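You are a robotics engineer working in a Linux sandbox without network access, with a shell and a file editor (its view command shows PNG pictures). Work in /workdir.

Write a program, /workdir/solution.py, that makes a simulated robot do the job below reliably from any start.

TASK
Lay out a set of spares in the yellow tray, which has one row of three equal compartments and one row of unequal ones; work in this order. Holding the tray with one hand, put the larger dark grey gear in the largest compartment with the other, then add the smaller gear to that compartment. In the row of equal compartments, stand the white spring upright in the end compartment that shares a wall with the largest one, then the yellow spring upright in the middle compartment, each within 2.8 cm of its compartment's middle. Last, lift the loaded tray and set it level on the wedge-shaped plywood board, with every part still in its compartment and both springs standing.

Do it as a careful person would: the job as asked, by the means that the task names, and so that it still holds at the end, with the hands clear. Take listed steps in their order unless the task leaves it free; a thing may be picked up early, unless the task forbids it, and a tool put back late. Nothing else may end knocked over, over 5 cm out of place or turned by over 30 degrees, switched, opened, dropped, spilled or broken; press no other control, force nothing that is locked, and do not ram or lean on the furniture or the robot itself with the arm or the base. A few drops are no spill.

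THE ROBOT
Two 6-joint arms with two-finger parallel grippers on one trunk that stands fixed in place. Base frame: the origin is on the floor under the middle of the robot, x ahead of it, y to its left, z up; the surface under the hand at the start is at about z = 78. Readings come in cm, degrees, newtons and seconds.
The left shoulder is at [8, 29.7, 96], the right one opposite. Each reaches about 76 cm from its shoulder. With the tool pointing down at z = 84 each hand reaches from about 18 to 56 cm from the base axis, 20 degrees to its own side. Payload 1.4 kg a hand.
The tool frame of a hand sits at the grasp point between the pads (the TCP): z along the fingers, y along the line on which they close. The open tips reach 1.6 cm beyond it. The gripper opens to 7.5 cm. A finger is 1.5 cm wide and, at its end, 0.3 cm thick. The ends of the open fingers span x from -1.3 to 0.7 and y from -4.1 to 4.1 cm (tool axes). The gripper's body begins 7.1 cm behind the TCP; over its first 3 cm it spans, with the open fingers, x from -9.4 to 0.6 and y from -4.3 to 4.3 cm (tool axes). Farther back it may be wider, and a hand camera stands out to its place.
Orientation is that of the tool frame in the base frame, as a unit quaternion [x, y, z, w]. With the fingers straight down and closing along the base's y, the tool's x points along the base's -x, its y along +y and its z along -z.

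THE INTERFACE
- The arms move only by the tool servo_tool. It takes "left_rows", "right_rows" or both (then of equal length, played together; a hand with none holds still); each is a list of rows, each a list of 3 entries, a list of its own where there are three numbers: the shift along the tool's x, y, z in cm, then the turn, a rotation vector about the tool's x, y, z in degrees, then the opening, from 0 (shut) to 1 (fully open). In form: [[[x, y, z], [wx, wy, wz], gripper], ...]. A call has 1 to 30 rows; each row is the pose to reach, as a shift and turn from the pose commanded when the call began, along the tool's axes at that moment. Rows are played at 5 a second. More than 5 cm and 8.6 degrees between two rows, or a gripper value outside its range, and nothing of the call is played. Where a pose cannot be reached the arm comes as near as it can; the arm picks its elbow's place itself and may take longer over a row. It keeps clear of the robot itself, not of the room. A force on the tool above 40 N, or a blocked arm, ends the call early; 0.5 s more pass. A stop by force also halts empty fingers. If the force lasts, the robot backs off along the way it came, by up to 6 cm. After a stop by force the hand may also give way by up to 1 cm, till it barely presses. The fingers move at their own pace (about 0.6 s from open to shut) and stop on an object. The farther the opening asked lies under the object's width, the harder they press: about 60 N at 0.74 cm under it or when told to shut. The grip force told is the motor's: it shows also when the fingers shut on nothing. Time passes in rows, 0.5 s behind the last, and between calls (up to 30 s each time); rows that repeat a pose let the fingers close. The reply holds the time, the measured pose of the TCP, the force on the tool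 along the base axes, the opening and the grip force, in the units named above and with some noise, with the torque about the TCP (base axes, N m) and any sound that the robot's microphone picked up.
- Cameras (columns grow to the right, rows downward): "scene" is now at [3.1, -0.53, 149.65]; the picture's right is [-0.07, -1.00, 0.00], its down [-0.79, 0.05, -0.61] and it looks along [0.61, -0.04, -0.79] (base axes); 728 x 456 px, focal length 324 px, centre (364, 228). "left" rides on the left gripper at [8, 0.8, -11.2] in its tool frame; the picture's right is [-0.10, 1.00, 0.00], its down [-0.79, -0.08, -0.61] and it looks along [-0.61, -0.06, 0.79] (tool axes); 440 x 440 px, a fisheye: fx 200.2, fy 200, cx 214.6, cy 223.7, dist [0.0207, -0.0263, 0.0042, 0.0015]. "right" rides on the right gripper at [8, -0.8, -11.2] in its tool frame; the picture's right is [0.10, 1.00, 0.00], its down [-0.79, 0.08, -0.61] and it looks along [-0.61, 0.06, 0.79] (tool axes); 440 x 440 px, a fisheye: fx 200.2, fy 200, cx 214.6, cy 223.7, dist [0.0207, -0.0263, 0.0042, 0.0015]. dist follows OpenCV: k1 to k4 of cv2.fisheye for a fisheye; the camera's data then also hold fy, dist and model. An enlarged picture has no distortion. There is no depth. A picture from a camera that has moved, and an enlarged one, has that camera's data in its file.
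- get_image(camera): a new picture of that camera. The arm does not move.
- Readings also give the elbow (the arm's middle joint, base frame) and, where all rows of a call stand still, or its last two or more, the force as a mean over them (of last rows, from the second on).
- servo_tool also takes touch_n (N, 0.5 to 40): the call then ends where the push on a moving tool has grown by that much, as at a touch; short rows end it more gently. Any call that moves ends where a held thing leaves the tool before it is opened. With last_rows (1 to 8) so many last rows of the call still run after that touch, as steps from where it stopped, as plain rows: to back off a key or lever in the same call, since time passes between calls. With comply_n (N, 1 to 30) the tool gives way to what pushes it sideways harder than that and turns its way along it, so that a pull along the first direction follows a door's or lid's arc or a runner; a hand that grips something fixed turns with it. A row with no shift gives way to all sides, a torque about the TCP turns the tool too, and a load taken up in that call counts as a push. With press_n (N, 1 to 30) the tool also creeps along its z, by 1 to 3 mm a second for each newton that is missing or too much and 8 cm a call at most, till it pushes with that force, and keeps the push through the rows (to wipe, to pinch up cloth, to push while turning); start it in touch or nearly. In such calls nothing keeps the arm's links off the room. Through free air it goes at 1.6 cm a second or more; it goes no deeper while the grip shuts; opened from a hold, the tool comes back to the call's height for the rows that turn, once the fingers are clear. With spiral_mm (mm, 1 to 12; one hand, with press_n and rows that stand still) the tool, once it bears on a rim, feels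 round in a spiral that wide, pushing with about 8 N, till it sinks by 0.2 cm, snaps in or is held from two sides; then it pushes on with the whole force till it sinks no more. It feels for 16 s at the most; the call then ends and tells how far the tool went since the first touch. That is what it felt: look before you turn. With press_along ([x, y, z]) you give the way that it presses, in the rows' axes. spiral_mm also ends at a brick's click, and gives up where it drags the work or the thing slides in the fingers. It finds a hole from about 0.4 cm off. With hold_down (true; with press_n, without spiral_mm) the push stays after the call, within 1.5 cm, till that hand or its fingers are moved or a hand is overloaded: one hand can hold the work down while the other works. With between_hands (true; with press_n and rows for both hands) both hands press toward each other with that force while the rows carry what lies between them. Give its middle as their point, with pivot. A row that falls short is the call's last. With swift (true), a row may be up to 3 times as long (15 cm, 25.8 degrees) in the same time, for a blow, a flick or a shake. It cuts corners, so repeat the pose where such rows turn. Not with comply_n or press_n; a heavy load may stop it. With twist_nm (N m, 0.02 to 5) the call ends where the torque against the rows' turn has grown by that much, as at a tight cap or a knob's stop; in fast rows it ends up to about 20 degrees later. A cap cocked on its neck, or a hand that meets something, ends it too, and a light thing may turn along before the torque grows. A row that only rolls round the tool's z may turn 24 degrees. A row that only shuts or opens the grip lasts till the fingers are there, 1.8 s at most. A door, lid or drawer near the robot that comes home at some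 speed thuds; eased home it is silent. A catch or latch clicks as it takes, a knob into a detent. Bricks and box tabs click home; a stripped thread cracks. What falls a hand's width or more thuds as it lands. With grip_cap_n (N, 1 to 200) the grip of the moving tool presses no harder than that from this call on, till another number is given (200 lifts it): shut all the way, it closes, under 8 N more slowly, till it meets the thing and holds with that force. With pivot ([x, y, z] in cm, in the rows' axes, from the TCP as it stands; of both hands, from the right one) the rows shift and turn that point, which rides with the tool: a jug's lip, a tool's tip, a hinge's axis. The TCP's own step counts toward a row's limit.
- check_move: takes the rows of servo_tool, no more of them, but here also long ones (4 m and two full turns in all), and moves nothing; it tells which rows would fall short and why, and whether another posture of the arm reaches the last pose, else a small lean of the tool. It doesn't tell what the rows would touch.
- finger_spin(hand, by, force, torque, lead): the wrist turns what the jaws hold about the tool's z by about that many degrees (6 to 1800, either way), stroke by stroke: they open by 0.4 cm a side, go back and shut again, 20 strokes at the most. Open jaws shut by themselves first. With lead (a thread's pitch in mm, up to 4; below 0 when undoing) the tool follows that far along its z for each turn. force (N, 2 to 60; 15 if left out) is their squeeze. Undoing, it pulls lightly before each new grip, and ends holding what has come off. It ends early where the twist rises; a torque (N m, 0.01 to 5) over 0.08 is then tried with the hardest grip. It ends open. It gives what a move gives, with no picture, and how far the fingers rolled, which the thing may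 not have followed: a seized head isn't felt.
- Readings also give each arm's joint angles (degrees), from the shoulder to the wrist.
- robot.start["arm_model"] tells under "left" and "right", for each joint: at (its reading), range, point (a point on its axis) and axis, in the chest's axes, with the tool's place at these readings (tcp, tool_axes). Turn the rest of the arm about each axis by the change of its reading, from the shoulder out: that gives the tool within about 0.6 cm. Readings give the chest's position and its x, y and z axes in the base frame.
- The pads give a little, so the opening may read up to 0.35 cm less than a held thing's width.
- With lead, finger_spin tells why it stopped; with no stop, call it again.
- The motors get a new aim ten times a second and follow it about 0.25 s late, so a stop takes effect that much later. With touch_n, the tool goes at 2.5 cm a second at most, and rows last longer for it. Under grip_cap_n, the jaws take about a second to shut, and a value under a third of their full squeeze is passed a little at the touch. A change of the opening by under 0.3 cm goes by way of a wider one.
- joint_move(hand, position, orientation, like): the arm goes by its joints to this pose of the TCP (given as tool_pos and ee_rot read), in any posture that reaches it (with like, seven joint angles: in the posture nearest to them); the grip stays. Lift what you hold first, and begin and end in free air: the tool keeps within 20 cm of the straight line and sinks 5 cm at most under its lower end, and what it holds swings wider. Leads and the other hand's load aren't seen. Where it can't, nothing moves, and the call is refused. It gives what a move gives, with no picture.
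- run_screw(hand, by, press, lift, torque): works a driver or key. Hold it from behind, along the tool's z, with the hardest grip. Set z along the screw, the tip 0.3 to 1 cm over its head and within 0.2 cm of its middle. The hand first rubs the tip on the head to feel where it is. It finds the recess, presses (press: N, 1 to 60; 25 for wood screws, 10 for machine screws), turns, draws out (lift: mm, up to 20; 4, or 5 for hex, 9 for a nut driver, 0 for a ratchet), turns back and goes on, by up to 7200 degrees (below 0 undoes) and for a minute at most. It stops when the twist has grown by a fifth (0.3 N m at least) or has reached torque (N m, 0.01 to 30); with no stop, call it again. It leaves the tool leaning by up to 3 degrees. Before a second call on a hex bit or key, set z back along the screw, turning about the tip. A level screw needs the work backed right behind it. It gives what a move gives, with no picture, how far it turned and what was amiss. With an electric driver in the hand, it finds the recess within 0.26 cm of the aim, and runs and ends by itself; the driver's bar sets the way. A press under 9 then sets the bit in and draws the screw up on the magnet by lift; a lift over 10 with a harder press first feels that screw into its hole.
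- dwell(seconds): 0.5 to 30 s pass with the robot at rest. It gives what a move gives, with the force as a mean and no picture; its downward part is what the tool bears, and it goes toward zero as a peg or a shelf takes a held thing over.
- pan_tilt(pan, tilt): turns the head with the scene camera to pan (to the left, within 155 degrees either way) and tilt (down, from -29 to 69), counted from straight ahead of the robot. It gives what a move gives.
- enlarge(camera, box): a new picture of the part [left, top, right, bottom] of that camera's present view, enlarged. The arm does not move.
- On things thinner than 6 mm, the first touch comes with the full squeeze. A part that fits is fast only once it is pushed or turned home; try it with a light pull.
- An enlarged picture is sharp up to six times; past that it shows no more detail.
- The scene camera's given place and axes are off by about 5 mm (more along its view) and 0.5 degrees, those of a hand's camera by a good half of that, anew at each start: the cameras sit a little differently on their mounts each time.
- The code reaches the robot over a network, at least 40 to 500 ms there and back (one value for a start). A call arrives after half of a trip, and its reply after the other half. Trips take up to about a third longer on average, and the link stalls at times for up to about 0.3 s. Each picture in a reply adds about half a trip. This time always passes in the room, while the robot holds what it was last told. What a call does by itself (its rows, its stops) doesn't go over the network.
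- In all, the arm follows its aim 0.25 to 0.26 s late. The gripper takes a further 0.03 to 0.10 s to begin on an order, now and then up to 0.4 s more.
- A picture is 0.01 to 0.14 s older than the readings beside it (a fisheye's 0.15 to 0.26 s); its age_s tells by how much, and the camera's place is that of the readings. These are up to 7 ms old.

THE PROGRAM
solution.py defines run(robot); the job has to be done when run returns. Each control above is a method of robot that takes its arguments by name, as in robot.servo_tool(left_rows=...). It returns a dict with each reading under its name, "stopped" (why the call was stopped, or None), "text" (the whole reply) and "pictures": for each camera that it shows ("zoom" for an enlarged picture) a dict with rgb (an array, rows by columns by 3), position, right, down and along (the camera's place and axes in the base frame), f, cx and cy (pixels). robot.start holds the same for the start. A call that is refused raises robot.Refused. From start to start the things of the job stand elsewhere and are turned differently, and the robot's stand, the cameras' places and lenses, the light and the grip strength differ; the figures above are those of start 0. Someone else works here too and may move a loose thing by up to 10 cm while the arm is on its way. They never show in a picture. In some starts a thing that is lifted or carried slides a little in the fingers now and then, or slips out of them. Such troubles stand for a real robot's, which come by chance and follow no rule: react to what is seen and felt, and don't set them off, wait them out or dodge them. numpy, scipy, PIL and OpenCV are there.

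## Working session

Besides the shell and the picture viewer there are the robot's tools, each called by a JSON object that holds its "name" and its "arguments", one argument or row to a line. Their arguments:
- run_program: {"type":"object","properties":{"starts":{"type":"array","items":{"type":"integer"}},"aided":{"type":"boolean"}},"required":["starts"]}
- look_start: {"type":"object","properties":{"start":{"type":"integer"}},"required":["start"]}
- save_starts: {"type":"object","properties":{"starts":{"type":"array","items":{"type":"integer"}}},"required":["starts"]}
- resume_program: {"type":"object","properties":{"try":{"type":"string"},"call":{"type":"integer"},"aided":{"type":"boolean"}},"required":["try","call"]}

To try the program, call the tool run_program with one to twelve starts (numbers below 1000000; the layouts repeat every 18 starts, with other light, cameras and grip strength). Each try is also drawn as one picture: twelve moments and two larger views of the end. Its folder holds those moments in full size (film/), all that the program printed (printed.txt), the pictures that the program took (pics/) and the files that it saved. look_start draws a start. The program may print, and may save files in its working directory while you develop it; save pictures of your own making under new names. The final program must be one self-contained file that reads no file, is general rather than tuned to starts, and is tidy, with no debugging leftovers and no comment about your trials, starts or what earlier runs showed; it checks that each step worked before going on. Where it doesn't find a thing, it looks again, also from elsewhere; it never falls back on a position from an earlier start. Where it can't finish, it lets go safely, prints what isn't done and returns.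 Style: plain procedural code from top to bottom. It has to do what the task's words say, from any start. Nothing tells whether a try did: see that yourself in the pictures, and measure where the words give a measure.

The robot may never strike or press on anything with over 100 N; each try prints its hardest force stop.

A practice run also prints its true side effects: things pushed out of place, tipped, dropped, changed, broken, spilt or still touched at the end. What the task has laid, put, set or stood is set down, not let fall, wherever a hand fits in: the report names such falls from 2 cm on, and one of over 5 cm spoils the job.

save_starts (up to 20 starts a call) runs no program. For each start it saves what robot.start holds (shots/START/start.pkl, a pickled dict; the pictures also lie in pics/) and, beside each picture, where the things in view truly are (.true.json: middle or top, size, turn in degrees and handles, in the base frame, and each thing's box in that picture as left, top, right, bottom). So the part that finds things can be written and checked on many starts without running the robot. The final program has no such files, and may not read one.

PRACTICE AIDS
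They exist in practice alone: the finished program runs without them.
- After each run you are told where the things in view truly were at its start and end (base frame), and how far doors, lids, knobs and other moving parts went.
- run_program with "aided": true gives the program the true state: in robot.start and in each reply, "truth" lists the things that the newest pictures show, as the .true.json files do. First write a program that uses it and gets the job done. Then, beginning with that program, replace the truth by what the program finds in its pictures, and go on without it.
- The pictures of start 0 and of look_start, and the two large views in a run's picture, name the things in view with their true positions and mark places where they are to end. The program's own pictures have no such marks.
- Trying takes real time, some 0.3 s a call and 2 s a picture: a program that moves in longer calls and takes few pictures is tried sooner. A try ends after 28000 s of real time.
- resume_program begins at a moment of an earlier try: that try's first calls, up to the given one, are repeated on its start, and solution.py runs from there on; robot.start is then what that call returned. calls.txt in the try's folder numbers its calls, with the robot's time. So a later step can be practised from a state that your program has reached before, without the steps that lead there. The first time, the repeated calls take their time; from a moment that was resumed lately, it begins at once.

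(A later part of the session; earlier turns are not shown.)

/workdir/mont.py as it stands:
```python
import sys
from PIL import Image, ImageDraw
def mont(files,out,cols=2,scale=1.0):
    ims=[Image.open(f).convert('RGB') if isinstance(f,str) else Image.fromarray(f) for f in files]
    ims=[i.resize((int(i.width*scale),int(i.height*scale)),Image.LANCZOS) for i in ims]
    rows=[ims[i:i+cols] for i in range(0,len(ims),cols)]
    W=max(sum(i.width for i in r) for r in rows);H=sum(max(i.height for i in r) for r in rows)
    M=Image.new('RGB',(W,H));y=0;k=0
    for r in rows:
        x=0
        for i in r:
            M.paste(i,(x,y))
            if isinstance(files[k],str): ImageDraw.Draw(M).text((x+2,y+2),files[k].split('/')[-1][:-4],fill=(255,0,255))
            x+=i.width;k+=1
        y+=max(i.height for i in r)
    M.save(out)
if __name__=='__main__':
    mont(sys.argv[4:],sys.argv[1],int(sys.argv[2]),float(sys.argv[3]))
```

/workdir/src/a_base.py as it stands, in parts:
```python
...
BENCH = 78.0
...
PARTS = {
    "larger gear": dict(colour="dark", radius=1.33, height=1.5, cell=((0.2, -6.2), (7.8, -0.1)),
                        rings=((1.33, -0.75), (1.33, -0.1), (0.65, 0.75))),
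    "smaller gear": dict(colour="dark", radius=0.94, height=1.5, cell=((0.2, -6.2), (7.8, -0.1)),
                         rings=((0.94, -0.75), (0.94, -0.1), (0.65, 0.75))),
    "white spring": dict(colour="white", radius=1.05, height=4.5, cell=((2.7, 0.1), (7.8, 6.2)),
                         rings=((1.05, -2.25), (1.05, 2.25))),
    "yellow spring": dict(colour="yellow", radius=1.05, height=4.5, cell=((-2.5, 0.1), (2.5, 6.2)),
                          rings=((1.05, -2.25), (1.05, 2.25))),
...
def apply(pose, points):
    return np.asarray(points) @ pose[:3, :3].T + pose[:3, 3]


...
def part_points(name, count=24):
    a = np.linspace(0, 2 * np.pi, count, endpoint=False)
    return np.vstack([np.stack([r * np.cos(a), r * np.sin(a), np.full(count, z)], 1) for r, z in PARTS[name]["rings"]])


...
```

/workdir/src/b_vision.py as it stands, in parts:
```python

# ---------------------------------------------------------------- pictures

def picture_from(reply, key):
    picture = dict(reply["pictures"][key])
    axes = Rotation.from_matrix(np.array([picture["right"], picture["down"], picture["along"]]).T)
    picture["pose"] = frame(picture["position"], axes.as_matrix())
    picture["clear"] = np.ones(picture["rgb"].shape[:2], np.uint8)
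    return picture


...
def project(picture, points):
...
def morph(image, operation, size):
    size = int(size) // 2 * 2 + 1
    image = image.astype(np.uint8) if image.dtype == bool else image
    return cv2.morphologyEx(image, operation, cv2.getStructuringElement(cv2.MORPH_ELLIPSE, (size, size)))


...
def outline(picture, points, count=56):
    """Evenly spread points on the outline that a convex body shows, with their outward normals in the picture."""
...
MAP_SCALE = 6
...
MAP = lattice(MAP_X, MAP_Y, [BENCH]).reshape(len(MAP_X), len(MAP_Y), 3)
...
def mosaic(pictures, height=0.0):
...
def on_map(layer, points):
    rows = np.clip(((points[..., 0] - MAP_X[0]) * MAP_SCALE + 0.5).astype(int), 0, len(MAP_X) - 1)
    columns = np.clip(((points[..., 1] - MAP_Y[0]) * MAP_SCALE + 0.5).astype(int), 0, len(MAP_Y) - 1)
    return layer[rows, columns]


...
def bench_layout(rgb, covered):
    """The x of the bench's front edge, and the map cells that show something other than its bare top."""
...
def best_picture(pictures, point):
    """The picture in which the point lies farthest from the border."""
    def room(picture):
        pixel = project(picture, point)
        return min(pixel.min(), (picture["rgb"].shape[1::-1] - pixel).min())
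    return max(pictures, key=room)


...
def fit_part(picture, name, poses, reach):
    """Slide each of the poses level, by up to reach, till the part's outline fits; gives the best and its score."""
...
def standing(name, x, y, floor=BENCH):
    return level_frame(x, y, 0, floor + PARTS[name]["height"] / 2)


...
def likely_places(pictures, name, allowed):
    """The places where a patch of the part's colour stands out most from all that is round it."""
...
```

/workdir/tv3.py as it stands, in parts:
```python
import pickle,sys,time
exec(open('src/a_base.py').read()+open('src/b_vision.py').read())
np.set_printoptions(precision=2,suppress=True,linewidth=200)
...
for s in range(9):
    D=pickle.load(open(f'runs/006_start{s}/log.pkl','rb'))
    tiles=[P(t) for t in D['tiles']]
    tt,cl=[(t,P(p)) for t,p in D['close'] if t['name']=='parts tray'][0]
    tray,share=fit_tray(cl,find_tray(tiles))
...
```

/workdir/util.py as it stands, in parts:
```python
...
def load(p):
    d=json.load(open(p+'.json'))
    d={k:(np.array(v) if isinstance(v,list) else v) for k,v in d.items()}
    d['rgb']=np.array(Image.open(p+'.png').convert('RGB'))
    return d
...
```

```bash
cd /workdir; cat > tv4.py <<'E'
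import pickle,sys,time
exec(open('src/a_base.py').read()+open('src/b_vision.py').read())
from mont import mont
np.set_printoptions(precision=2,suppress=True,linewidth=200)
P=lambda p:picture_from({'pictures':{'a':p}},'a')
ims=[]
for s,name in ((0,'larger gear'),(4,'larger gear'),(8,'larger gear'),(1,'white spring'),(2,'smaller gear'),(3,'yellow spring')):
    D=pickle.load(open(f'runs/006_start{s}/log.pkl','rb'))
    tiles=[P(t) for t in D['tiles']]
    rgb,cov=mosaic(tiles);edge,odd=bench_layout(rgb,cov)
    big=morph(odd,cv2.MORPH_OPEN,4*MAP_SCALE)>0
    pl=likely_places(tiles,name,(MAP[...,0]>edge+.5)&~big)
    print(s,name,[(p.round(1).tolist(),round(fit_part(best_picture(tiles,np.r_[p,BENCH]),name,[standing(name,*p)],1.6)[1],2)) for p in pl])
    t,pic=[(t,P(p)) for t,p in D['close'] if t['name']!='parts tray'][list(PARTS).index(name)]
    g,sc=fit_part(pic,name,[standing(name,*t['centre'][:2])],2);print('   ',g[:3,3],sc,on_map(big,g[:3,3]))
    u,v=project(pic,g[:3,3]).astype(int);im=cv2.resize(pic['rgb'][v-60:v+60,u-60:u+60],None,fx=3,fy=3,interpolation=cv2.INTER_CUBIC)
    for q in project(pic,outline(pic,apply(g,part_points(name)))[0]): cv2.circle(im,tuple(((q-[u-60,v-60]+.5)*3).astype(int)),1,(255,0,0),-1)
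    ims.append(im)
mont(ims,'v/a.png',3)
E
python3 tv4.py
```

```text
0 larger gear [([65.3, -56.2], 0.56), ([55.5, 33.3], 0.46), ([58.8, 0.3], 0.21), ([59.0, -21.2], 0.23), ([58.8, -9.3], 0.2), ([58.8, -5.7], 0.2)]
    [34.6   7.3  78.75] 0.8594339915684291 False
4 larger gear [([70.8, -56.7], 0.61), ([44.3, 37.3], 0.46), ([64.2, -16.8], 0.21), ([64.3, -20.7], 0.26), ([64.0, 11.7], 0.2), ([64.2, -9.2], 0.23)]
    [39.56 -0.7  78.75] 0.858931132725307 False
8 larger gear [([65.7, -57.3], 0.67), ([44.5, 25.5], 0.42), ([36.8, -1.8], 0.78), ([59.2, -16.3], 0.16), ([59.3, -21.8], 0.18), ([59.2, -0.5], 0.15)]
    [37.72 -1.9  78.75] 0.8378776141575405 False
1 white spring [([72.0, -52.7], 0.41), ([67.3, -22.3], 0.3), ([56.3, -44.3], 0.14), ([50.8, 1.8], 0.63), ([51.0, -44.8], 0.15), ([51.5, -25.3], 0.21)]
    [50.    1.96 80.25] 0.6763097218104771 False
2 smaller gear [([67.8, -59.2], 0.71), ([62.7, 7.5], 0.84), ([56.3, -23.0], 0.68), ([62.7, -3.8], 0.21), ([62.0, -45.2], 0.27), ([63.0, 19.7], 0.24)]
    [63.24  7.64 78.75] 0.8732243265424456 False
3 yellow spring [([52.5, 13.0], 0.98)]
    [52.92 13.1  80.25] 0.994485718863351 False
```

View /workdir/v/a.png

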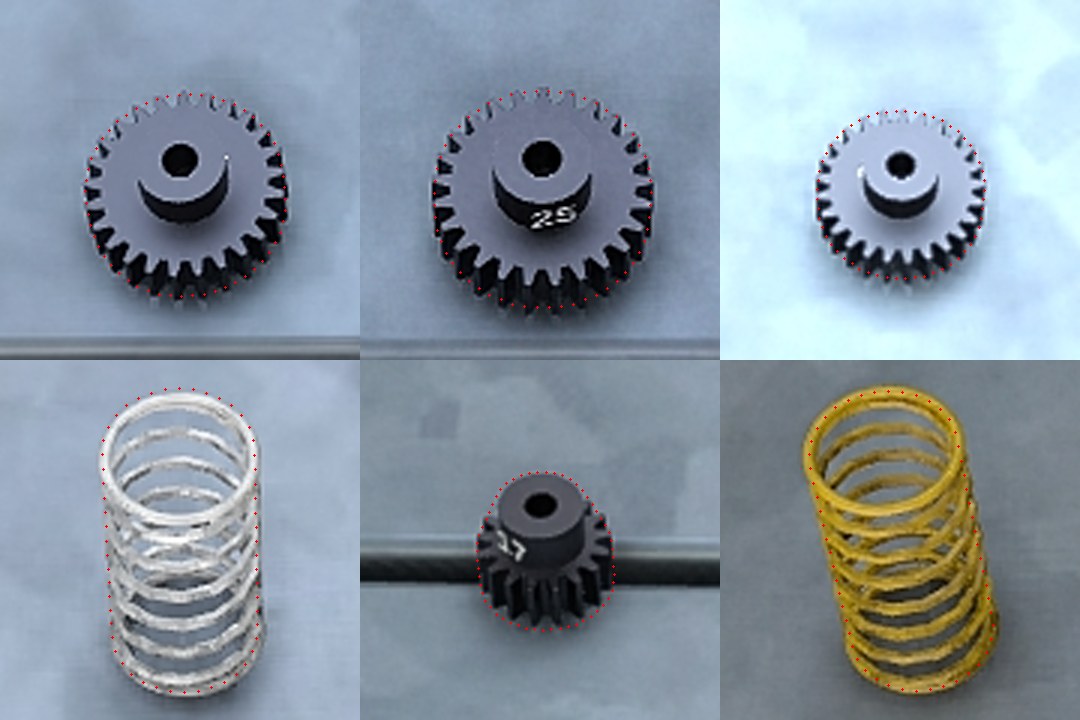

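```bash
cd /workdir && ls -la && cat src/a_base.py && cat kin.py
```

```text
total 88
drwxr-xr-x  8 agent agent 4096 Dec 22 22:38 .
drwxr-xr-x 22 root  root  4096 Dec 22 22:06 ..
-rw-r--r--  1 agent agent 4696 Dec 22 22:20 fit0.py
-rw-r--r--  1 agent agent  528 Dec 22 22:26 fr.py
-rw-r--r--  1 agent agent 2166 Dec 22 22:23 kin.py
-rw-r--r--  1 agent agent  835 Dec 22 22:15 mont.py
drwxr-xr-x  2 agent agent 4096 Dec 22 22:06 pics
-rw-r--r--  1 agent agent 3220 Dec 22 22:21 reg0.py
drwxr-xr-x 17 agent agent 4096 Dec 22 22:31 runs
drwxr-xr-x 20 agent agent 4096 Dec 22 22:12 shots
-rw-r--r--  1 agent agent 3663 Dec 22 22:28 solution.py
drwxr-xr-x  2 agent agent 4096 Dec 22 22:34 src
drwxr-xr-x  3 agent agent 4096 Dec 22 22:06 start0
-rw-r--r--  1 agent agent  597 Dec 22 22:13 tab.py
-rw-r--r--  1 agent agent 2127 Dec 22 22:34 tv.py
-rw-r--r--  1 agent agent 1198 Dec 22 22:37 tv2.py
-rw-r--r--  1 agent agent 2172 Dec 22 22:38 tv3.py
-rw-r--r--  1 agent agent 1277 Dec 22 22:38 tv4.py
-rw-r--r--  1 agent agent  326 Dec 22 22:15 util.py
drwxr-xr-x  2 agent agent 4096 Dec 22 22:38 v
"""Lay out two gears and two springs in the yellow tray and set the tray on the plywood board.

The head camera maps the bench from above. Each hand camera is matched to the mottled pattern of that map,
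which tells where the fingers truly are. Lengths are in cm, angles in degrees, poses are 4 x 4 matrices.
"""
import cv2
import numpy as np
from scipy import ndimage
from scipy.optimize import least_squares
from scipy.spatial.transform import Rotation

BENCH = 78.0
SIDE = {"left": 1, "right": -1}
FULL_OPEN = 7.5

# The tray's frame: x along its length toward the largest compartment, y toward the equal row, z up from its foot.
TRAY_HALF = np.array([8.0, 6.4])
TRAY_HEIGHT, TRAY_FLOOR, TRAY_CORNER, TRAY_TAPER = 3.1, 0.25, 0.8, 0.3
CROSS_WALLS = [((2.6, 0), (2.6, 6.3)), ((-2.6, 0), (-2.6, 6.3)), ((0.1, -6.3), (0.1, 0)), ((-4.6, -6.3), (-4.6, 0))]
LONG_WALLS = [((-7.9, y), (7.9, y)) for y in (-6.3, 0, 6.3)]
END_WALLS = [((x, -6.3), (x, 6.3)) for x in (-7.9, 7.9)]
WALLS = np.array(CROSS_WALLS + LONG_WALLS + END_WALLS, float)
BOARD_THICKNESS = 0.8

# rings: (radius, height over the middle) of the circles that bound a part; cell: two corners of its compartment.
PARTS = {
    "larger gear": dict(colour="dark", radius=1.33, height=1.5, cell=((0.2, -6.2), (7.8, -0.1)),
                        rings=((1.33, -0.75), (1.33, -0.1), (0.65, 0.75))),
    "smaller gear": dict(colour="dark", radius=0.94, height=1.5, cell=((0.2, -6.2), (7.8, -0.1)),
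                         rings=((0.94, -0.75), (0.94, -0.1), (0.65, 0.75))),
    "white spring": dict(colour="white", radius=1.05, height=4.5, cell=((2.7, 0.1), (7.8, 6.2)),
                         rings=((1.05, -2.25), (1.05, 2.25))),
    "yellow spring": dict(colour="yellow", radius=1.05, height=4.5, cell=((-2.5, 0.1), (2.5, 6.2)),
                          rings=((1.05, -2.25), (1.05, 2.25))),
}
GEARS = ("larger gear", "smaller gear")
SPRINGS = ("white spring", "yellow spring")

# A finger in the tool's axes: z, x of its slanted edge, x of its straight edge, thickness.
FINGER = np.array([(1.6, -0.6, 0.6, 0.3), (0.0, -1.6, 0.6, 0.6), (-2.0, -3.4, 0.6, 1.3),
                   (-4.2, -5.4, 0.6, 1.9), (-5.8, -9.4, 0.6, 2.3)])


class Trouble(Exception):
    """The job cannot go on."""


# ---------------------------------------------------------------- geometry

def turn(vector):
    return Rotation.from_rotvec(vector, degrees=True).as_matrix()


def turn_vector(matrix):
    return Rotation.from_matrix(matrix).as_rotvec(degrees=True)


def wrap(angle):
    return (angle + 180) % 360 - 180


def norm(vectors):
    return np.linalg.norm(vectors, axis=-1)


def frame(position, rotation=np.eye(3)):
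    pose = np.eye(4)
    pose[:3, :3], pose[:3, 3] = rotation, position
    return pose


def level_frame(x, y, yaw, z=BENCH):
    c, s = np.cos(np.radians(yaw)), np.sin(np.radians(yaw))
    return np.array([[c, -s, 0, x], [s, c, 0, y], [0, 0, 1, z], [0, 0, 0, 1]])


def yaw_of(pose):
    return np.degrees(np.arctan2(-pose[0, 1], pose[1, 1]))


def apply(pose, points):
    return np.asarray(points) @ pose[:3, :3].T + pose[:3, 3]


def shifted(pose, by):
    return frame(pose[:3, 3] + by, pose[:3, :3])


def raised(pose, by):
    return shifted(pose, [0, 0, by])


def nudge(change, pivot):
    """The rigid motion that turns by change[3:] about the pivot and then shifts by change[:3]."""
    rotation = turn(change[3:])
    return frame(pivot + change[:3] - rotation @ pivot, rotation)


def between(start, end, shares):
    poses = np.tile(np.eye(4), (len(shares), 1, 1))
    poses[:, :3, :3] = start[:3, :3] @ turn(np.outer(shares, turn_vector(start[:3, :3].T @ end[:3, :3])))
    poses[:, :3, 3] = start[:3, 3] + np.outer(shares, end[:3, 3] - start[:3, 3])
    return poses


def lattice(*axes):
    return np.stack(np.meshgrid(*axes, indexing="ij"), -1).reshape(-1, len(axes))


def span(reach, step):
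    count = int(round(reach / step))
    return np.arange(-count, count + 1) * step


def part_points(name, count=24):
    a = np.linspace(0, 2 * np.pi, count, endpoint=False)
    return np.vstack([np.stack([r * np.cos(a), r * np.sin(a), np.full(count, z)], 1) for r, z in PARTS[name]["rings"]])


def finger_corners(width, side, sections=FINGER):
    return np.array([(x, side * (width / 2 + t), z) for z, x0, x1, thick in sections
                     for x in (x0, x1) for t in (0, thick)])


def tray_rim(step):
    """Points round the tray's foot, with their outward normals."""
    inner = TRAY_HALF - TRAY_CORNER
    points, normals = [], []
    for axis in (0, 1):
        for side in (-1, 1):
            for along in np.linspace(-inner[1 - axis], inner[1 - axis], int(2 * inner[1 - axis] / step) + 1):
                points.append(np.roll([side * TRAY_HALF[axis], along], axis))
                normals.append(np.roll([side, 0.0], axis))
    for corner in lattice((-1, 1), (-1, 1)):
        normals.append(corner / np.sqrt(2))
        points.append(corner * inner + TRAY_CORNER * normals[-1])
    return np.pad(points, ((0, 0), (0, 1))), np.pad(normals, ((0, 0), (0, 1)))


def outside_tray(tray, points):
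    """How far points lie outside the tray's footprint; below zero inside."""
    over = abs(apply(np.linalg.inv(tray), points)[..., :2]) - (TRAY_HALF - TRAY_CORNER)
    return norm(np.maximum(over, 0)) + np.minimum(over.max(-1), 0) - TRAY_CORNER
import numpy as np
from scipy.spatial.transform import Rotation as Rot

def arm_geometry(model, chest):
    at = np.array(model["at"]); pt = np.array(model["point"]) + chest; ax = np.array(model["axis"])
    tool = np.array(model["tool_axes"]).T; tcp = np.array(model["tcp"]) + chest
    wrist = pt[6] + ax[6] * ((pt[5] - pt[6]) @ ax[6])
    out = np.cross(ax[1], [0, 0, 1.0])
    links = [pt[3] - pt[1], pt[4] - pt[3], wrist - pt[4]]
    lean = np.degrees([np.arctan2(v @ out, v[2]) for v in links])
    zero = (np.diff(np.r_[0, lean]) - at[[1, 3, 4]] + 180) % 360 - 180
    return dict(base=np.r_[pt[0, :2], pt[1, 2]], step=(pt[1] - pt[0]) @ out, lengths=np.linalg.norm(links, axis=1), zero=zero,
                wrist=tool.T @ (wrist - tcp), sense=ax[0, 2], limits=np.delete(np.array(model["range"]), 2, 0))

def joints_for(arm, p, R):
    w = p + R @ arm["wrist"] - arm["base"]
    az = np.arctan2(w[..., 1], w[..., 0])
    out = np.stack([np.cos(az), np.sin(az), 0 * az], -1); side = np.stack([-np.sin(az), np.cos(az), 0 * az], -1)
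    z = R[..., 2] + 0 * out
    pitch = np.arctan2((z * out).sum(-1), z[..., 2]) % (2 * np.pi)
    a, b, c = arm["lengths"]
    r = np.hypot(w[..., 0], w[..., 1]) - arm["step"] - c * np.sin(pitch); h = w[..., 2] - c * np.cos(pitch)
    bend = np.arccos(np.clip((r * r + h * h - a * a - b * b) / (2 * a * b), -1, 1))
    lift = np.arctan2(r, h) - np.arctan2(b * np.sin(bend), a + b * np.cos(bend))
    swing = np.arcsin((z * side).sum(-1)); roll = np.arctan2(-(R[..., 0] * side).sum(-1), (R[..., 1] * side).sum(-1))
    s = arm["sense"]
    q = np.degrees(np.stack([s * az, lift, bend, pitch - lift - bend, np.pi / 2 - s * swing, -s * roll], -1))
    q[..., 1:4] -= arm["zero"]
    return q, a + b - np.hypot(r, h)

def pose_for(arm, q):
    s = arm["sense"]; lean = np.radians(np.cumsum(q[1:4] + arm["zero"]))
    turn = Rot.from_euler("z", s * q[0], degrees=True)
    R = (turn * Rot.from_euler("YXZ", [np.degrees(lean[2]), s * (q[4] - 90), s * q[5]], degrees=True)).as_matrix()
    w = turn.apply([arm["step"] + arm["lengths"] @ np.sin(lean), 0, arm["lengths"] @ np.cos(lean)])
    return arm["base"] + w - R @ arm["wrist"], R
```

```bash
cd /workdir && cat src/b_vision.py
```

```text
# ---------------------------------------------------------------- pictures

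def picture_from(reply, key):
    picture = dict(reply["pictures"][key])
    axes = Rotation.from_matrix(np.array([picture["right"], picture["down"], picture["along"]]).T)
    picture["pose"] = frame(picture["position"], axes.as_matrix())
    picture["clear"] = np.ones(picture["rgb"].shape[:2], np.uint8)
    return picture


def reposed(picture, motion):
    return dict(picture, pose=motion @ picture["pose"])


def project(picture, points):
    seen = (points - picture["pose"][:3, 3]) @ picture["pose"][:3, :3]
    if picture.get("model") == "fisheye":
        off = np.hypot(seen[..., 0], seen[..., 1]) + 1e-9
        angle = np.arctan2(off, seen[..., 2])
        scale = angle * np.polyval(np.r_[picture["dist"][::-1], 1], np.minimum(angle, 1.3) ** 2) / off
    else:
        scale = 1 / np.maximum(seen[..., 2], 0.1)
    focal = np.array([picture["f"], picture.get("fy", picture["f"])])
    return seen[..., :2] * scale[..., None] * focal + [picture["cx"] - 0.5, picture["cy"] - 0.5]


def sample(image, pixels):
    pixels = pixels.astype(np.float32)
    return cv2.remap(image, pixels[..., 0], pixels[..., 1], cv2.INTER_LINEAR)


def pixels_per_cm(picture, point):
    return picture["f"] / max((point - picture["pose"][:3, 3]) @ picture["pose"][:3, 2], 5)


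def blur(image, sigma):
    return cv2.GaussianBlur(image.astype(np.float32), (0, 0), sigma)


def morph(image, operation, size):
    size = int(size) // 2 * 2 + 1
    image = image.astype(np.uint8) if image.dtype == bool else image
    return cv2.morphologyEx(image, operation, cv2.getStructuringElement(cv2.MORPH_ELLIPSE, (size, size)))


def yellowness(rgb):
    rgb = rgb.astype(np.float32)
    return (np.minimum(rgb[..., 0], rgb[..., 1]) - rgb[..., 2]) / (rgb.max(-1) + 12)


def blobs(mask):
    """The connected pieces of a mask, largest first."""
    _, labels, stats, _ = cv2.connectedComponentsWithStats(mask.astype(np.uint8))
    return [labels == i + 1 for i in np.argsort(-stats[1:, cv2.CC_STAT_AREA])[:6]]


def outline(picture, points, count=56):
    """Evenly spread points on the outline that a convex body shows, with their outward normals in the picture."""
    pixels = project(picture, points)
    order = cv2.convexHull(pixels.astype(np.float32), returnPoints=False)[:, 0]
    order = np.r_[order, order[0]]
    sides = np.diff(pixels[order], axis=0)
    ends = np.r_[0, np.cumsum(norm(sides))]
    at = (np.arange(count) + 0.5) / count * ends[-1]
    along = sides[np.searchsorted(ends, at) - 1]
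    spread = np.stack([np.interp(at, ends, points[order, k]) for k in range(3)], 1)
    return spread, along[:, ::-1] * [1, -1] / norm(along)[:, None]


def outline_scores(picture, layers, points, normals, shifts, gap):
    """For each shift of an outline, the share of it across which one of the layers falls off outward."""
    pixels = project(picture, points + shifts[:, None])
    inner, outer = pixels - gap * normals, pixels + gap * normals
    fall = np.max([sample(layer, inner) - sample(layer, outer) for layer in layers], 0)
    shown = sample(picture["clear"], inner) * sample(picture["clear"], outer)
    return (np.tanh(fall) * shown).sum(1) / np.maximum(shown.sum(1), 0.4 * len(points))


# ---------------------------------------------------------------- the bench from above

MAP_SCALE = 6
MAP_X, MAP_Y = np.arange(24, 82, 1 / MAP_SCALE), np.arange(-76, 76, 1 / MAP_SCALE)
MAP = lattice(MAP_X, MAP_Y, [BENCH]).reshape(len(MAP_X), len(MAP_Y), 3)


def from_above(picture, grid):
    """The picture laid on a level grid of points, and where it covers them."""
    size = grid.shape[1::-1]
    pixels = cv2.resize(project(picture, grid).astype(np.float32), None, fx=2, fy=2)
    rgb = cv2.resize(sample(picture["rgb"], pixels).astype(np.float32), size, interpolation=cv2.INTER_AREA)
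    return rgb, cv2.resize(sample(picture["clear"].astype(np.float32), pixels), size) > 0.999


def mosaic(pictures, height=0.0):
    rgb, covered = np.zeros(MAP.shape, np.float32), np.zeros(MAP.shape[:2], bool)
    for picture in pictures:
        part, shown = from_above(picture, MAP + [0, 0, height])
        rgb[shown] = part[shown]
        covered |= shown
    return rgb, covered


def on_map(layer, points):
    rows = np.clip(((points[..., 0] - MAP_X[0]) * MAP_SCALE + 0.5).astype(int), 0, len(MAP_X) - 1)
    columns = np.clip(((points[..., 1] - MAP_Y[0]) * MAP_SCALE + 0.5).astype(int), 0, len(MAP_Y) - 1)
    return layer[rows, columns]


def distance_from(mask):
    """Each map cell's distance from the mask; below zero inside it."""
    return (ndimage.distance_transform_edt(~mask) - ndimage.distance_transform_edt(mask)) / MAP_SCALE


def mottle(rgb, shown):
    """The faint pattern of the bench top, evened out, and where it shows."""
    light = np.log(rgb.mean(-1) + 8)
    calm = morph(blur(light, 0.8), cv2.MORPH_GRADIENT, 3) < 0.14
    mask = morph(shown & calm & (yellowness(rgb) < 0.1) & (rgb.mean(-1) > 35), cv2.MORPH_ERODE, 5).astype(np.float32)

    def mean(image, sigma):
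        return blur(image * mask, sigma) / (blur(mask, sigma) + 1e-5)

    pattern = mean(light, 0.8) - mean(light, 2.5)
    pattern -= mean(pattern, 2.5)
    pattern /= np.sqrt(mean(pattern ** 2, 4) + 1e-6)
    return np.clip(pattern, -2, 2) * mask, mask


def bench_layout(rgb, covered):
    """The x of the bench's front edge, and the map cells that show something other than its bare top."""
    light = np.log(blur(rgb.mean(-1), 0.7) + 8)
    middle = abs(MAP_Y) < 45
    usable = morph(covered, cv2.MORPH_ERODE, 9)[:, middle]
    rise = np.median((np.roll(light, -2, 0) - np.roll(light, 2, 0))[:, middle] * usable, 1)
    level = np.median(light[:, middle], 1)
    lasting = np.minimum(rise, np.roll(level, -6) - np.roll(level, 6)) * (MAP_X < 52)
    steps = np.flatnonzero((lasting > min(0.08, 0.5 * lasting.max())) & (rise == ndimage.maximum_filter1d(rise, 7)))
    edge = MAP_X[steps[-1]] if len(steps) else MAP_X[0]
    top = covered & (MAP[..., 0] > edge + 0.5)
    near = top & (MAP[..., 0] < edge + 25)
    tint = rgb / (rgb.mean(-1, keepdims=True) + 8)
    odd = (norm(tint - np.median(tint[near], 0)) > 0.22) | (light < np.median(light[near]) - 0.7)
    return edge, morph(ndimage.binary_fill_holes(morph(odd & top, cv2.MORPH_OPEN, 5)), cv2.MORPH_OPEN, 7) > 0


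def find_board(pictures):
    """The corners of the plywood board, or None."""
    rgb, covered = mosaic(pictures, BOARD_THICKNESS)
    tint = rgb / (rgb.mean(-1, keepdims=True) + 8)
    tint -= np.median(tint[covered], 0)
    warm, red = tint[..., 0] - tint[..., 2], tint[..., 0] - tint[..., 1]
    wood = covered & (warm > 0.25) & (red > 0.27 * warm) & (red < 0.72 * warm) & (yellowness(rgb) < 0.4)
    for blob in blobs(morph(wood, cv2.MORPH_OPEN, 5)):
        hull = cv2.convexHull(MAP[blob][:, :2].astype(np.float32))
        area = blob.sum() / MAP_SCALE ** 2
        if 120 < area < 260 and area > 0.9 * cv2.contourArea(hull):
            return cv2.approxPolyDP(hull, 0.25, True)[:, 0].astype(float)
    return None


# ---------------------------------------------------------------- the tray

def tray_edges(picture, tray, reach):
    """Points of the tray's outline, the pixels within reach where the yellow really ends, and the normals there."""
    points, normals = tray_rim(0.4)
    foot, top = points - TRAY_TAPER * normals, points + [0, 0, TRAY_HEIGHT]
    eye = apply(np.linalg.inv(tray), picture["pose"][:3, 3])
    facing = ((eye - top) * (normals - [0, 0, TRAY_TAPER / TRAY_HEIGHT])).sum(1) > 0
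    points = np.where(facing[:, None], foot, top)
    pixels = project(picture, apply(tray, points))
    along = project(picture, apply(tray, points + 0.05 * np.cross([0, 0, 1], normals))) - pixels
    across = along[:, ::-1] * [-1, 1] / (norm(along)[:, None] + 1e-9)
    steps = span(reach * pixels_per_cm(picture, tray[:3, 3]) + 3, 0.5)
    strips = pixels[:, None] + steps[:, None] * across[:, None]
    rgb = sample(blur(picture["rgb"], 0.7), strips)
    chroma = rgb[..., :2].mean(-1) - rgb[..., 2]
    fall = chroma[:, 4:-8] - chroma[:, 8:-4]
    inside, outside = rgb[:, :-12], rgb[:, 12:]
    plain = (yellowness(inside) > 0.3) & (yellowness(outside) < np.minimum(0.33, yellowness(inside) - 0.2))
    fall = fall * (plain & (outside.max(-1) > 45) & (sample(picture["clear"], strips)[:, 12:] > 0))
    weight = np.maximum(fall - 0.6 * fall.max(1, keepdims=True), 0)
    weight *= abs(np.arange(fall.shape[1]) - fall.argmax(1)[:, None]) < 5
    found = fall.max(1) > 10
    offset = (weight * steps[6:-6]).sum(1) / (weight.sum(1) + 1e-9)
    return points[found], (pixels + offset[:, None] * across)[found], across[found]


def fit_tray(picture, tray, reaches=(1.5, 0.6, 0.25), free=(0, 1, 5), slack=(5, 5, 20)):
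    """Move the tray by the free ones of its six freedoms till it fits; also gives the share of outline that does."""
    scale, guess = pixels_per_cm(picture, tray[:3, 3]), tray
    spread = np.eye(6)[list(free)]
    change, share = np.zeros(len(free)), 0.0
    for reach in reaches:
        points, pixels, across = tray_edges(picture, tray, reach)
        if len(points) < 12:
            return guess, 0.0

        def misfit(trial):
            moved = project(picture, apply(nudge(trial @ spread, guess[:3, 3]) @ guess, points))
            return np.r_[((moved - pixels) * across).sum(1) / scale, 0.06 * trial / slack]

        fit = least_squares(misfit, change, loss="cauchy", f_scale=reach / 4)
        change, share = fit.x, (abs(fit.fun[:len(points)]) < 0.1).sum() / len(tray_rim(0.4)[0])
        tray = nudge(change @ spread, guess[:3, 3]) @ guess
    return tray, share


def cross_wall_contrast(picture, tray):
    """How clearly the bright top edges of the cross walls show where this pose of the tray puts them."""
    light, total = np.log(blur(picture["rgb"][..., 1], 0.6) + 8), 0.0
    for (x, y0), (_, y1) in CROSS_WALLS:
        points = lattice(x + span(0.5, 0.05), np.linspace(y0 + 0.8, y1 - 0.8, 16), [TRAY_HEIGHT - 0.1])
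        profile = np.median(sample(light, project(picture, apply(tray, points)).reshape(-1, 16, 2)), 1)
        total += (profile[4:-4] - np.maximum(profile[:-8], profile[8:])).max()
    return total


def find_tray(pictures, height=0.0):
    """The pose of the tray, standing level at this height over the bench, or None."""
    rgb, _ = mosaic(pictures, height + TRAY_HEIGHT / 2)
    mask = morph(morph(yellowness(rgb) > 0.4, cv2.MORPH_CLOSE, 3), cv2.MORPH_OPEN, 2.6 * MAP_SCALE)
    for blob in blobs(mask):
        if blob.sum() / MAP_SCALE ** 2 < 90:
            break
        (x, y), _, yaw = cv2.minAreaRect(MAP[blob][:, :2].astype(np.float32))
        picture = best_picture(pictures, np.array([x, y, BENCH]))
        fits = [fit_tray(picture, level_frame(x, y, yaw + by, BENCH + height), (2.5, 1.2, 0.6, 0.25)) for by in (0, 90)]
        tray, share = max(fits, key=lambda fit: fit[1])
        if share > 0.35:
            return max((tray, tray @ level_frame(0, 0, 180, 0)), key=lambda pose: cross_wall_contrast(picture, pose))
    return None


def best_picture(pictures, point):
    """The picture in which the point lies farthest from the border."""
    def room(picture):
        pixel = project(picture, point)
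        return min(pixel.min(), (picture["rgb"].shape[1::-1] - pixel).min())
    return max(pictures, key=room)


def head_correction(picture, tray):
    """The motion of the head camera, in its own axes, that makes the tray stand level on the bench."""
    seen, share = fit_tray(picture, tray, (0.6, 0.3, 0.25), range(6), (5, 5, 1.5, 0.7, 0.7, 20))
    if share < 0.6:
        return np.eye(4)
    motion = level_frame(*seen[:2, 3], yaw_of(seen)) @ np.linalg.inv(seen)
    camera = motion @ picture["pose"]
    camera[:2, 3] = picture["pose"][:2, 3]
    return np.linalg.inv(picture["pose"]) @ camera


# ---------------------------------------------------------------- gears and springs

def colour_layers(rgb, colour, scale):
    """Layers that are high on a part of this colour, with the gaps between its teeth or coils filled."""
    rgb = blur(rgb, max(0.5, 0.025 * scale))
    if colour == "dark":
        return [morph(-np.log(rgb.max(-1) + 10) / 0.35, cv2.MORPH_CLOSE, 0.4 * scale)]
    if colour == "white":
        layers = [np.log(rgb.min(-1) + 20) / 0.15]
    else:
        yellow = np.clip(yellowness(rgb) / 0.4, 0, 1)
        orange = np.clip((rgb[..., 0] - rgb[..., 1]) / (rgb[..., 0] + rgb[..., 1] + 20), 0, 0.1)
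        layers = [2.5 * yellow, yellow * orange / 0.025]
    return [morph(layer, cv2.MORPH_CLOSE, 0.8 * scale) for layer in layers]


def fit_part(picture, name, poses, reach):
    """Slide each of the poses level, by up to reach, till the part's outline fits; gives the best and its score."""
    scale = pixels_per_cm(picture, poses[0][:3, 3])
    layers = colour_layers(picture["rgb"], PARTS[name]["colour"], scale)
    fits = [(pose, 0.0) for pose in poses]
    for reach, step, gap in ((reach, 0.2, 0.22), (0.24, 0.04, 0.1)):
        soft = [blur(layer, 0.45 * gap * scale) for layer in layers]
        shifts = lattice(span(reach, step), span(reach, step), [0])
        tried = []
        for pose, _ in fits:
            points, normals = outline(picture, apply(pose, part_points(name)))
            scores = outline_scores(picture, soft, points, normals, shifts, max(gap * scale, 1.4))
            tried.append((shifted(pose, shifts[scores.argmax()]), float(scores.max())))
        fits = sorted(tried, key=lambda fit: -fit[1])[:4]
    return fits[0]


def standing(name, x, y, floor=BENCH):
    return level_frame(x, y, 0, floor + PARTS[name]["height"] / 2)


def lying(name, x, y, yaw, floor=BENCH):
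    return level_frame(x, y, yaw, floor + PARTS[name]["radius"]) @ frame([0, 0, 0], turn([0, 90, 0]))


def likely_places(pictures, name, allowed):
    """The places where a patch of the part's colour stands out most from all that is round it."""
    rgb, covered = mosaic(pictures, PARTS[name]["height"] / 2)
    layer = blur(colour_layers(rgb, PARTS[name]["colour"], 1.4 * MAP_SCALE)[0], 0.45 * MAP_SCALE)
    radius = (2.3 if name in GEARS else 3.3) * MAP_SCALE
    around = [np.roll(layer, (round(radius * np.cos(a)), round(radius * np.sin(a))), (0, 1))
              for a in np.linspace(0, 2 * np.pi, 12, endpoint=False)]
    rise = (layer - np.sort(around, 0)[-3]) * (allowed & (morph(covered, cv2.MORPH_ERODE, 3 * MAP_SCALE) > 0))
    peaks = (rise == morph(rise, cv2.MORPH_DILATE, 3 * MAP_SCALE)) & (rise > 0.3)
    return MAP[peaks][np.argsort(-rise[peaks])[:6], :2]


# ---------------------------------------------------------------- the hands, by sight

def mask_hand(picture, tool, width):
    """Mark the pixels that a gripper at this pose hides."""
    bodies = [finger_corners(width, side, FINGER[i:i + 2]) for side in (-1, 1) for i in range(len(FINGER) - 1)]
    bodies += [lattice((-9.6, 0.6), np.linspace(-1, 1, 7) * max(4.6, width / 2 + 2.4), (-9.2, -5.8)),
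               lattice((-7.5, -1.3), (-3.1, 0, 3.1), (-26, -16, -9))]
    for body in bodies:
        pixels = np.clip(project(picture, apply(tool, body)), -5000, 5000)
        hull = cv2.convexHull(pixels.round().astype(np.int32))
        cv2.fillConvexPoly(picture["clear"], hull, 0)
        cv2.polylines(picture["clear"], [hull], True, 0, max(2, int(0.25 * pixels_per_cm(picture, tool[:3, 3]))))


def fingertip_offset(picture, tool, width):
    """How far the fingertips show from where the hand camera's data put them, in the tool's axes, and a score."""
    scale = pixels_per_cm(picture, tool[:3, 3])
    edges = [outline(picture, apply(tool, finger_corners(width, side, FINGER[:2])), 70) for side in (-1, 1)]
    points, normals = (np.vstack(part) for part in zip(*edges))
    front = apply(np.linalg.inv(tool), points)[:, 2] > 0.15
    dark = -np.log(picture["rgb"].max(-1) + 10.0) / 0.7
    offset, score = np.zeros(3), 0.0
    for reach, step, gap in ((0.96, 0.12, 0.16), (0.24, 0.03, 0.06)):
        shifts = offset + lattice(span(reach, step), span(reach, step), span(reach, step))
        scores = outline_scores(picture, [blur(dark, 0.5 * gap * scale)], points[front], normals[front],
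                                shifts @ tool[:3, :3].T, gap * scale)
        offset, score = shifts[scores.argmax()], scores.max()
    return offset, score


def match_patches(picture, bench_pattern, bench_mask, reach):
    """Patches of the bench in a hand picture: where its pose puts them and where they lie on the map."""
    camera, half = picture["pose"][:3, 3], 12
    sight = min(2.4 * (camera[2] - BENCH) + 6, 34)
    rows, columns = (np.flatnonzero(abs(axis - at) < sight + 4) for axis, at in zip((MAP_X, MAP_Y), camera))
    if min(len(rows), len(columns)) < 4 * half:
        return np.zeros((0, 3)), np.zeros((0, 3))
    grid = MAP[np.ix_(rows, columns)]
    rgb, shown = from_above(picture, grid)
    pattern, mask = mottle(rgb, shown & (norm(grid[..., :2] - camera[:2]) < sight))
    known = np.pad(bench_pattern, reach)[rows[0]:, columns[0]:]
    box = (2 * half + 1,) * 2
    usable = (cv2.blur(mask, box) > 0.55) & (cv2.blur(bench_mask[np.ix_(rows, columns)], box) > 0.4)
    placed, mapped = [], []
    for i, j in lattice(range(half, len(rows) - half, 10), range(half, len(columns) - half, 10)):
        if not usable[i, j]:
            continue
        match = cv2.matchTemplate(known[i - half:i + half + 2 * reach + 1, j - half:j + half + 2 * reach + 1],
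                                  pattern[i - half:i + half + 1, j - half:j + half + 1], cv2.TM_CCORR_NORMED)
        a, b = np.unravel_index(match.argmax(), match.shape)
        if 0 < a < 2 * reach and 0 < b < 2 * reach and 0.27 < match[a, b] < 0.999:
            fine = [0.5 * (m[0] - m[2]) / (m[0] + m[2] - 2 * m[1] - 1e-9)
                    for m in (match[a - 1:a + 2, b], match[a, b - 1:b + 2])]
            placed.append(grid[i, j])
            mapped.append(grid[i, j] + np.array([a + fine[0] - reach, b + fine[1] - reach, 0]) / MAP_SCALE)
    return np.reshape(placed, (-1, 3)), np.reshape(mapped, (-1, 3))


def camera_change(camera, placed, mapped, tolerance):
    """The small motion of a camera that brings most patches to their places on the map, and how many."""
    def landing(change):
        eye, rays = camera + change[:3], (placed - camera) @ turn(change[3:]).T
        return (eye + rays * (BENCH - eye[2]) / rays[:, 2:] - mapped)[:, :2]

    prior = np.diag(0.03 / np.array([1, 1, 1, 3, 3, 3]))
    start = landing(np.zeros(6))
    slopes = np.stack([(landing(0.01 * unit) - start) / 0.01 for unit in np.eye(6)], -1)
    draws = np.random.default_rng(0).integers(len(placed), size=(600, 3))
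    rows, misses = slopes[draws].reshape(-1, 6, 6), start[draws].reshape(-1, 6, 1)
    across = rows.transpose(0, 2, 1)
    changes = -np.linalg.solve(across @ rows + 9 * prior @ prior, across @ misses)[..., 0]
    agreeing = norm(start + np.einsum("nij,kj->kni", slopes, changes)) < tolerance
    best = agreeing.sum(1).argmax()
    change, good = changes[best], agreeing[best]
    for _ in range(2):
        change = least_squares(lambda trial: np.r_[landing(trial)[good].ravel(), prior @ trial], change,
                               loss="soft_l1", f_scale=0.06).x
        good = norm(landing(change)) < tolerance
    return change, int(good.sum())


def register(picture, bench_pattern, bench_mask):
    """The motion that takes a hand picture's pose to its true one, or None if the bench's pattern isn't found."""
    for reaches in ((9, 4, 3), (22, 12, 6, 3)):
        motion, count = np.eye(4), 0
        for reach in reaches:
            moved = reposed(picture, motion)
            placed, mapped = match_patches(moved, bench_pattern, bench_mask, reach)
            if len(placed) < 8:
                count = 0
                break
            change, count = camera_change(moved["pose"][:3, 3], placed, mapped, 0.3 if reach > 4 else 0.17)
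            motion = nudge(change, moved["pose"][:3, 3]) @ motion
        if count >= max(25, 0.6 * len(placed)):
            return motion
    return None
```

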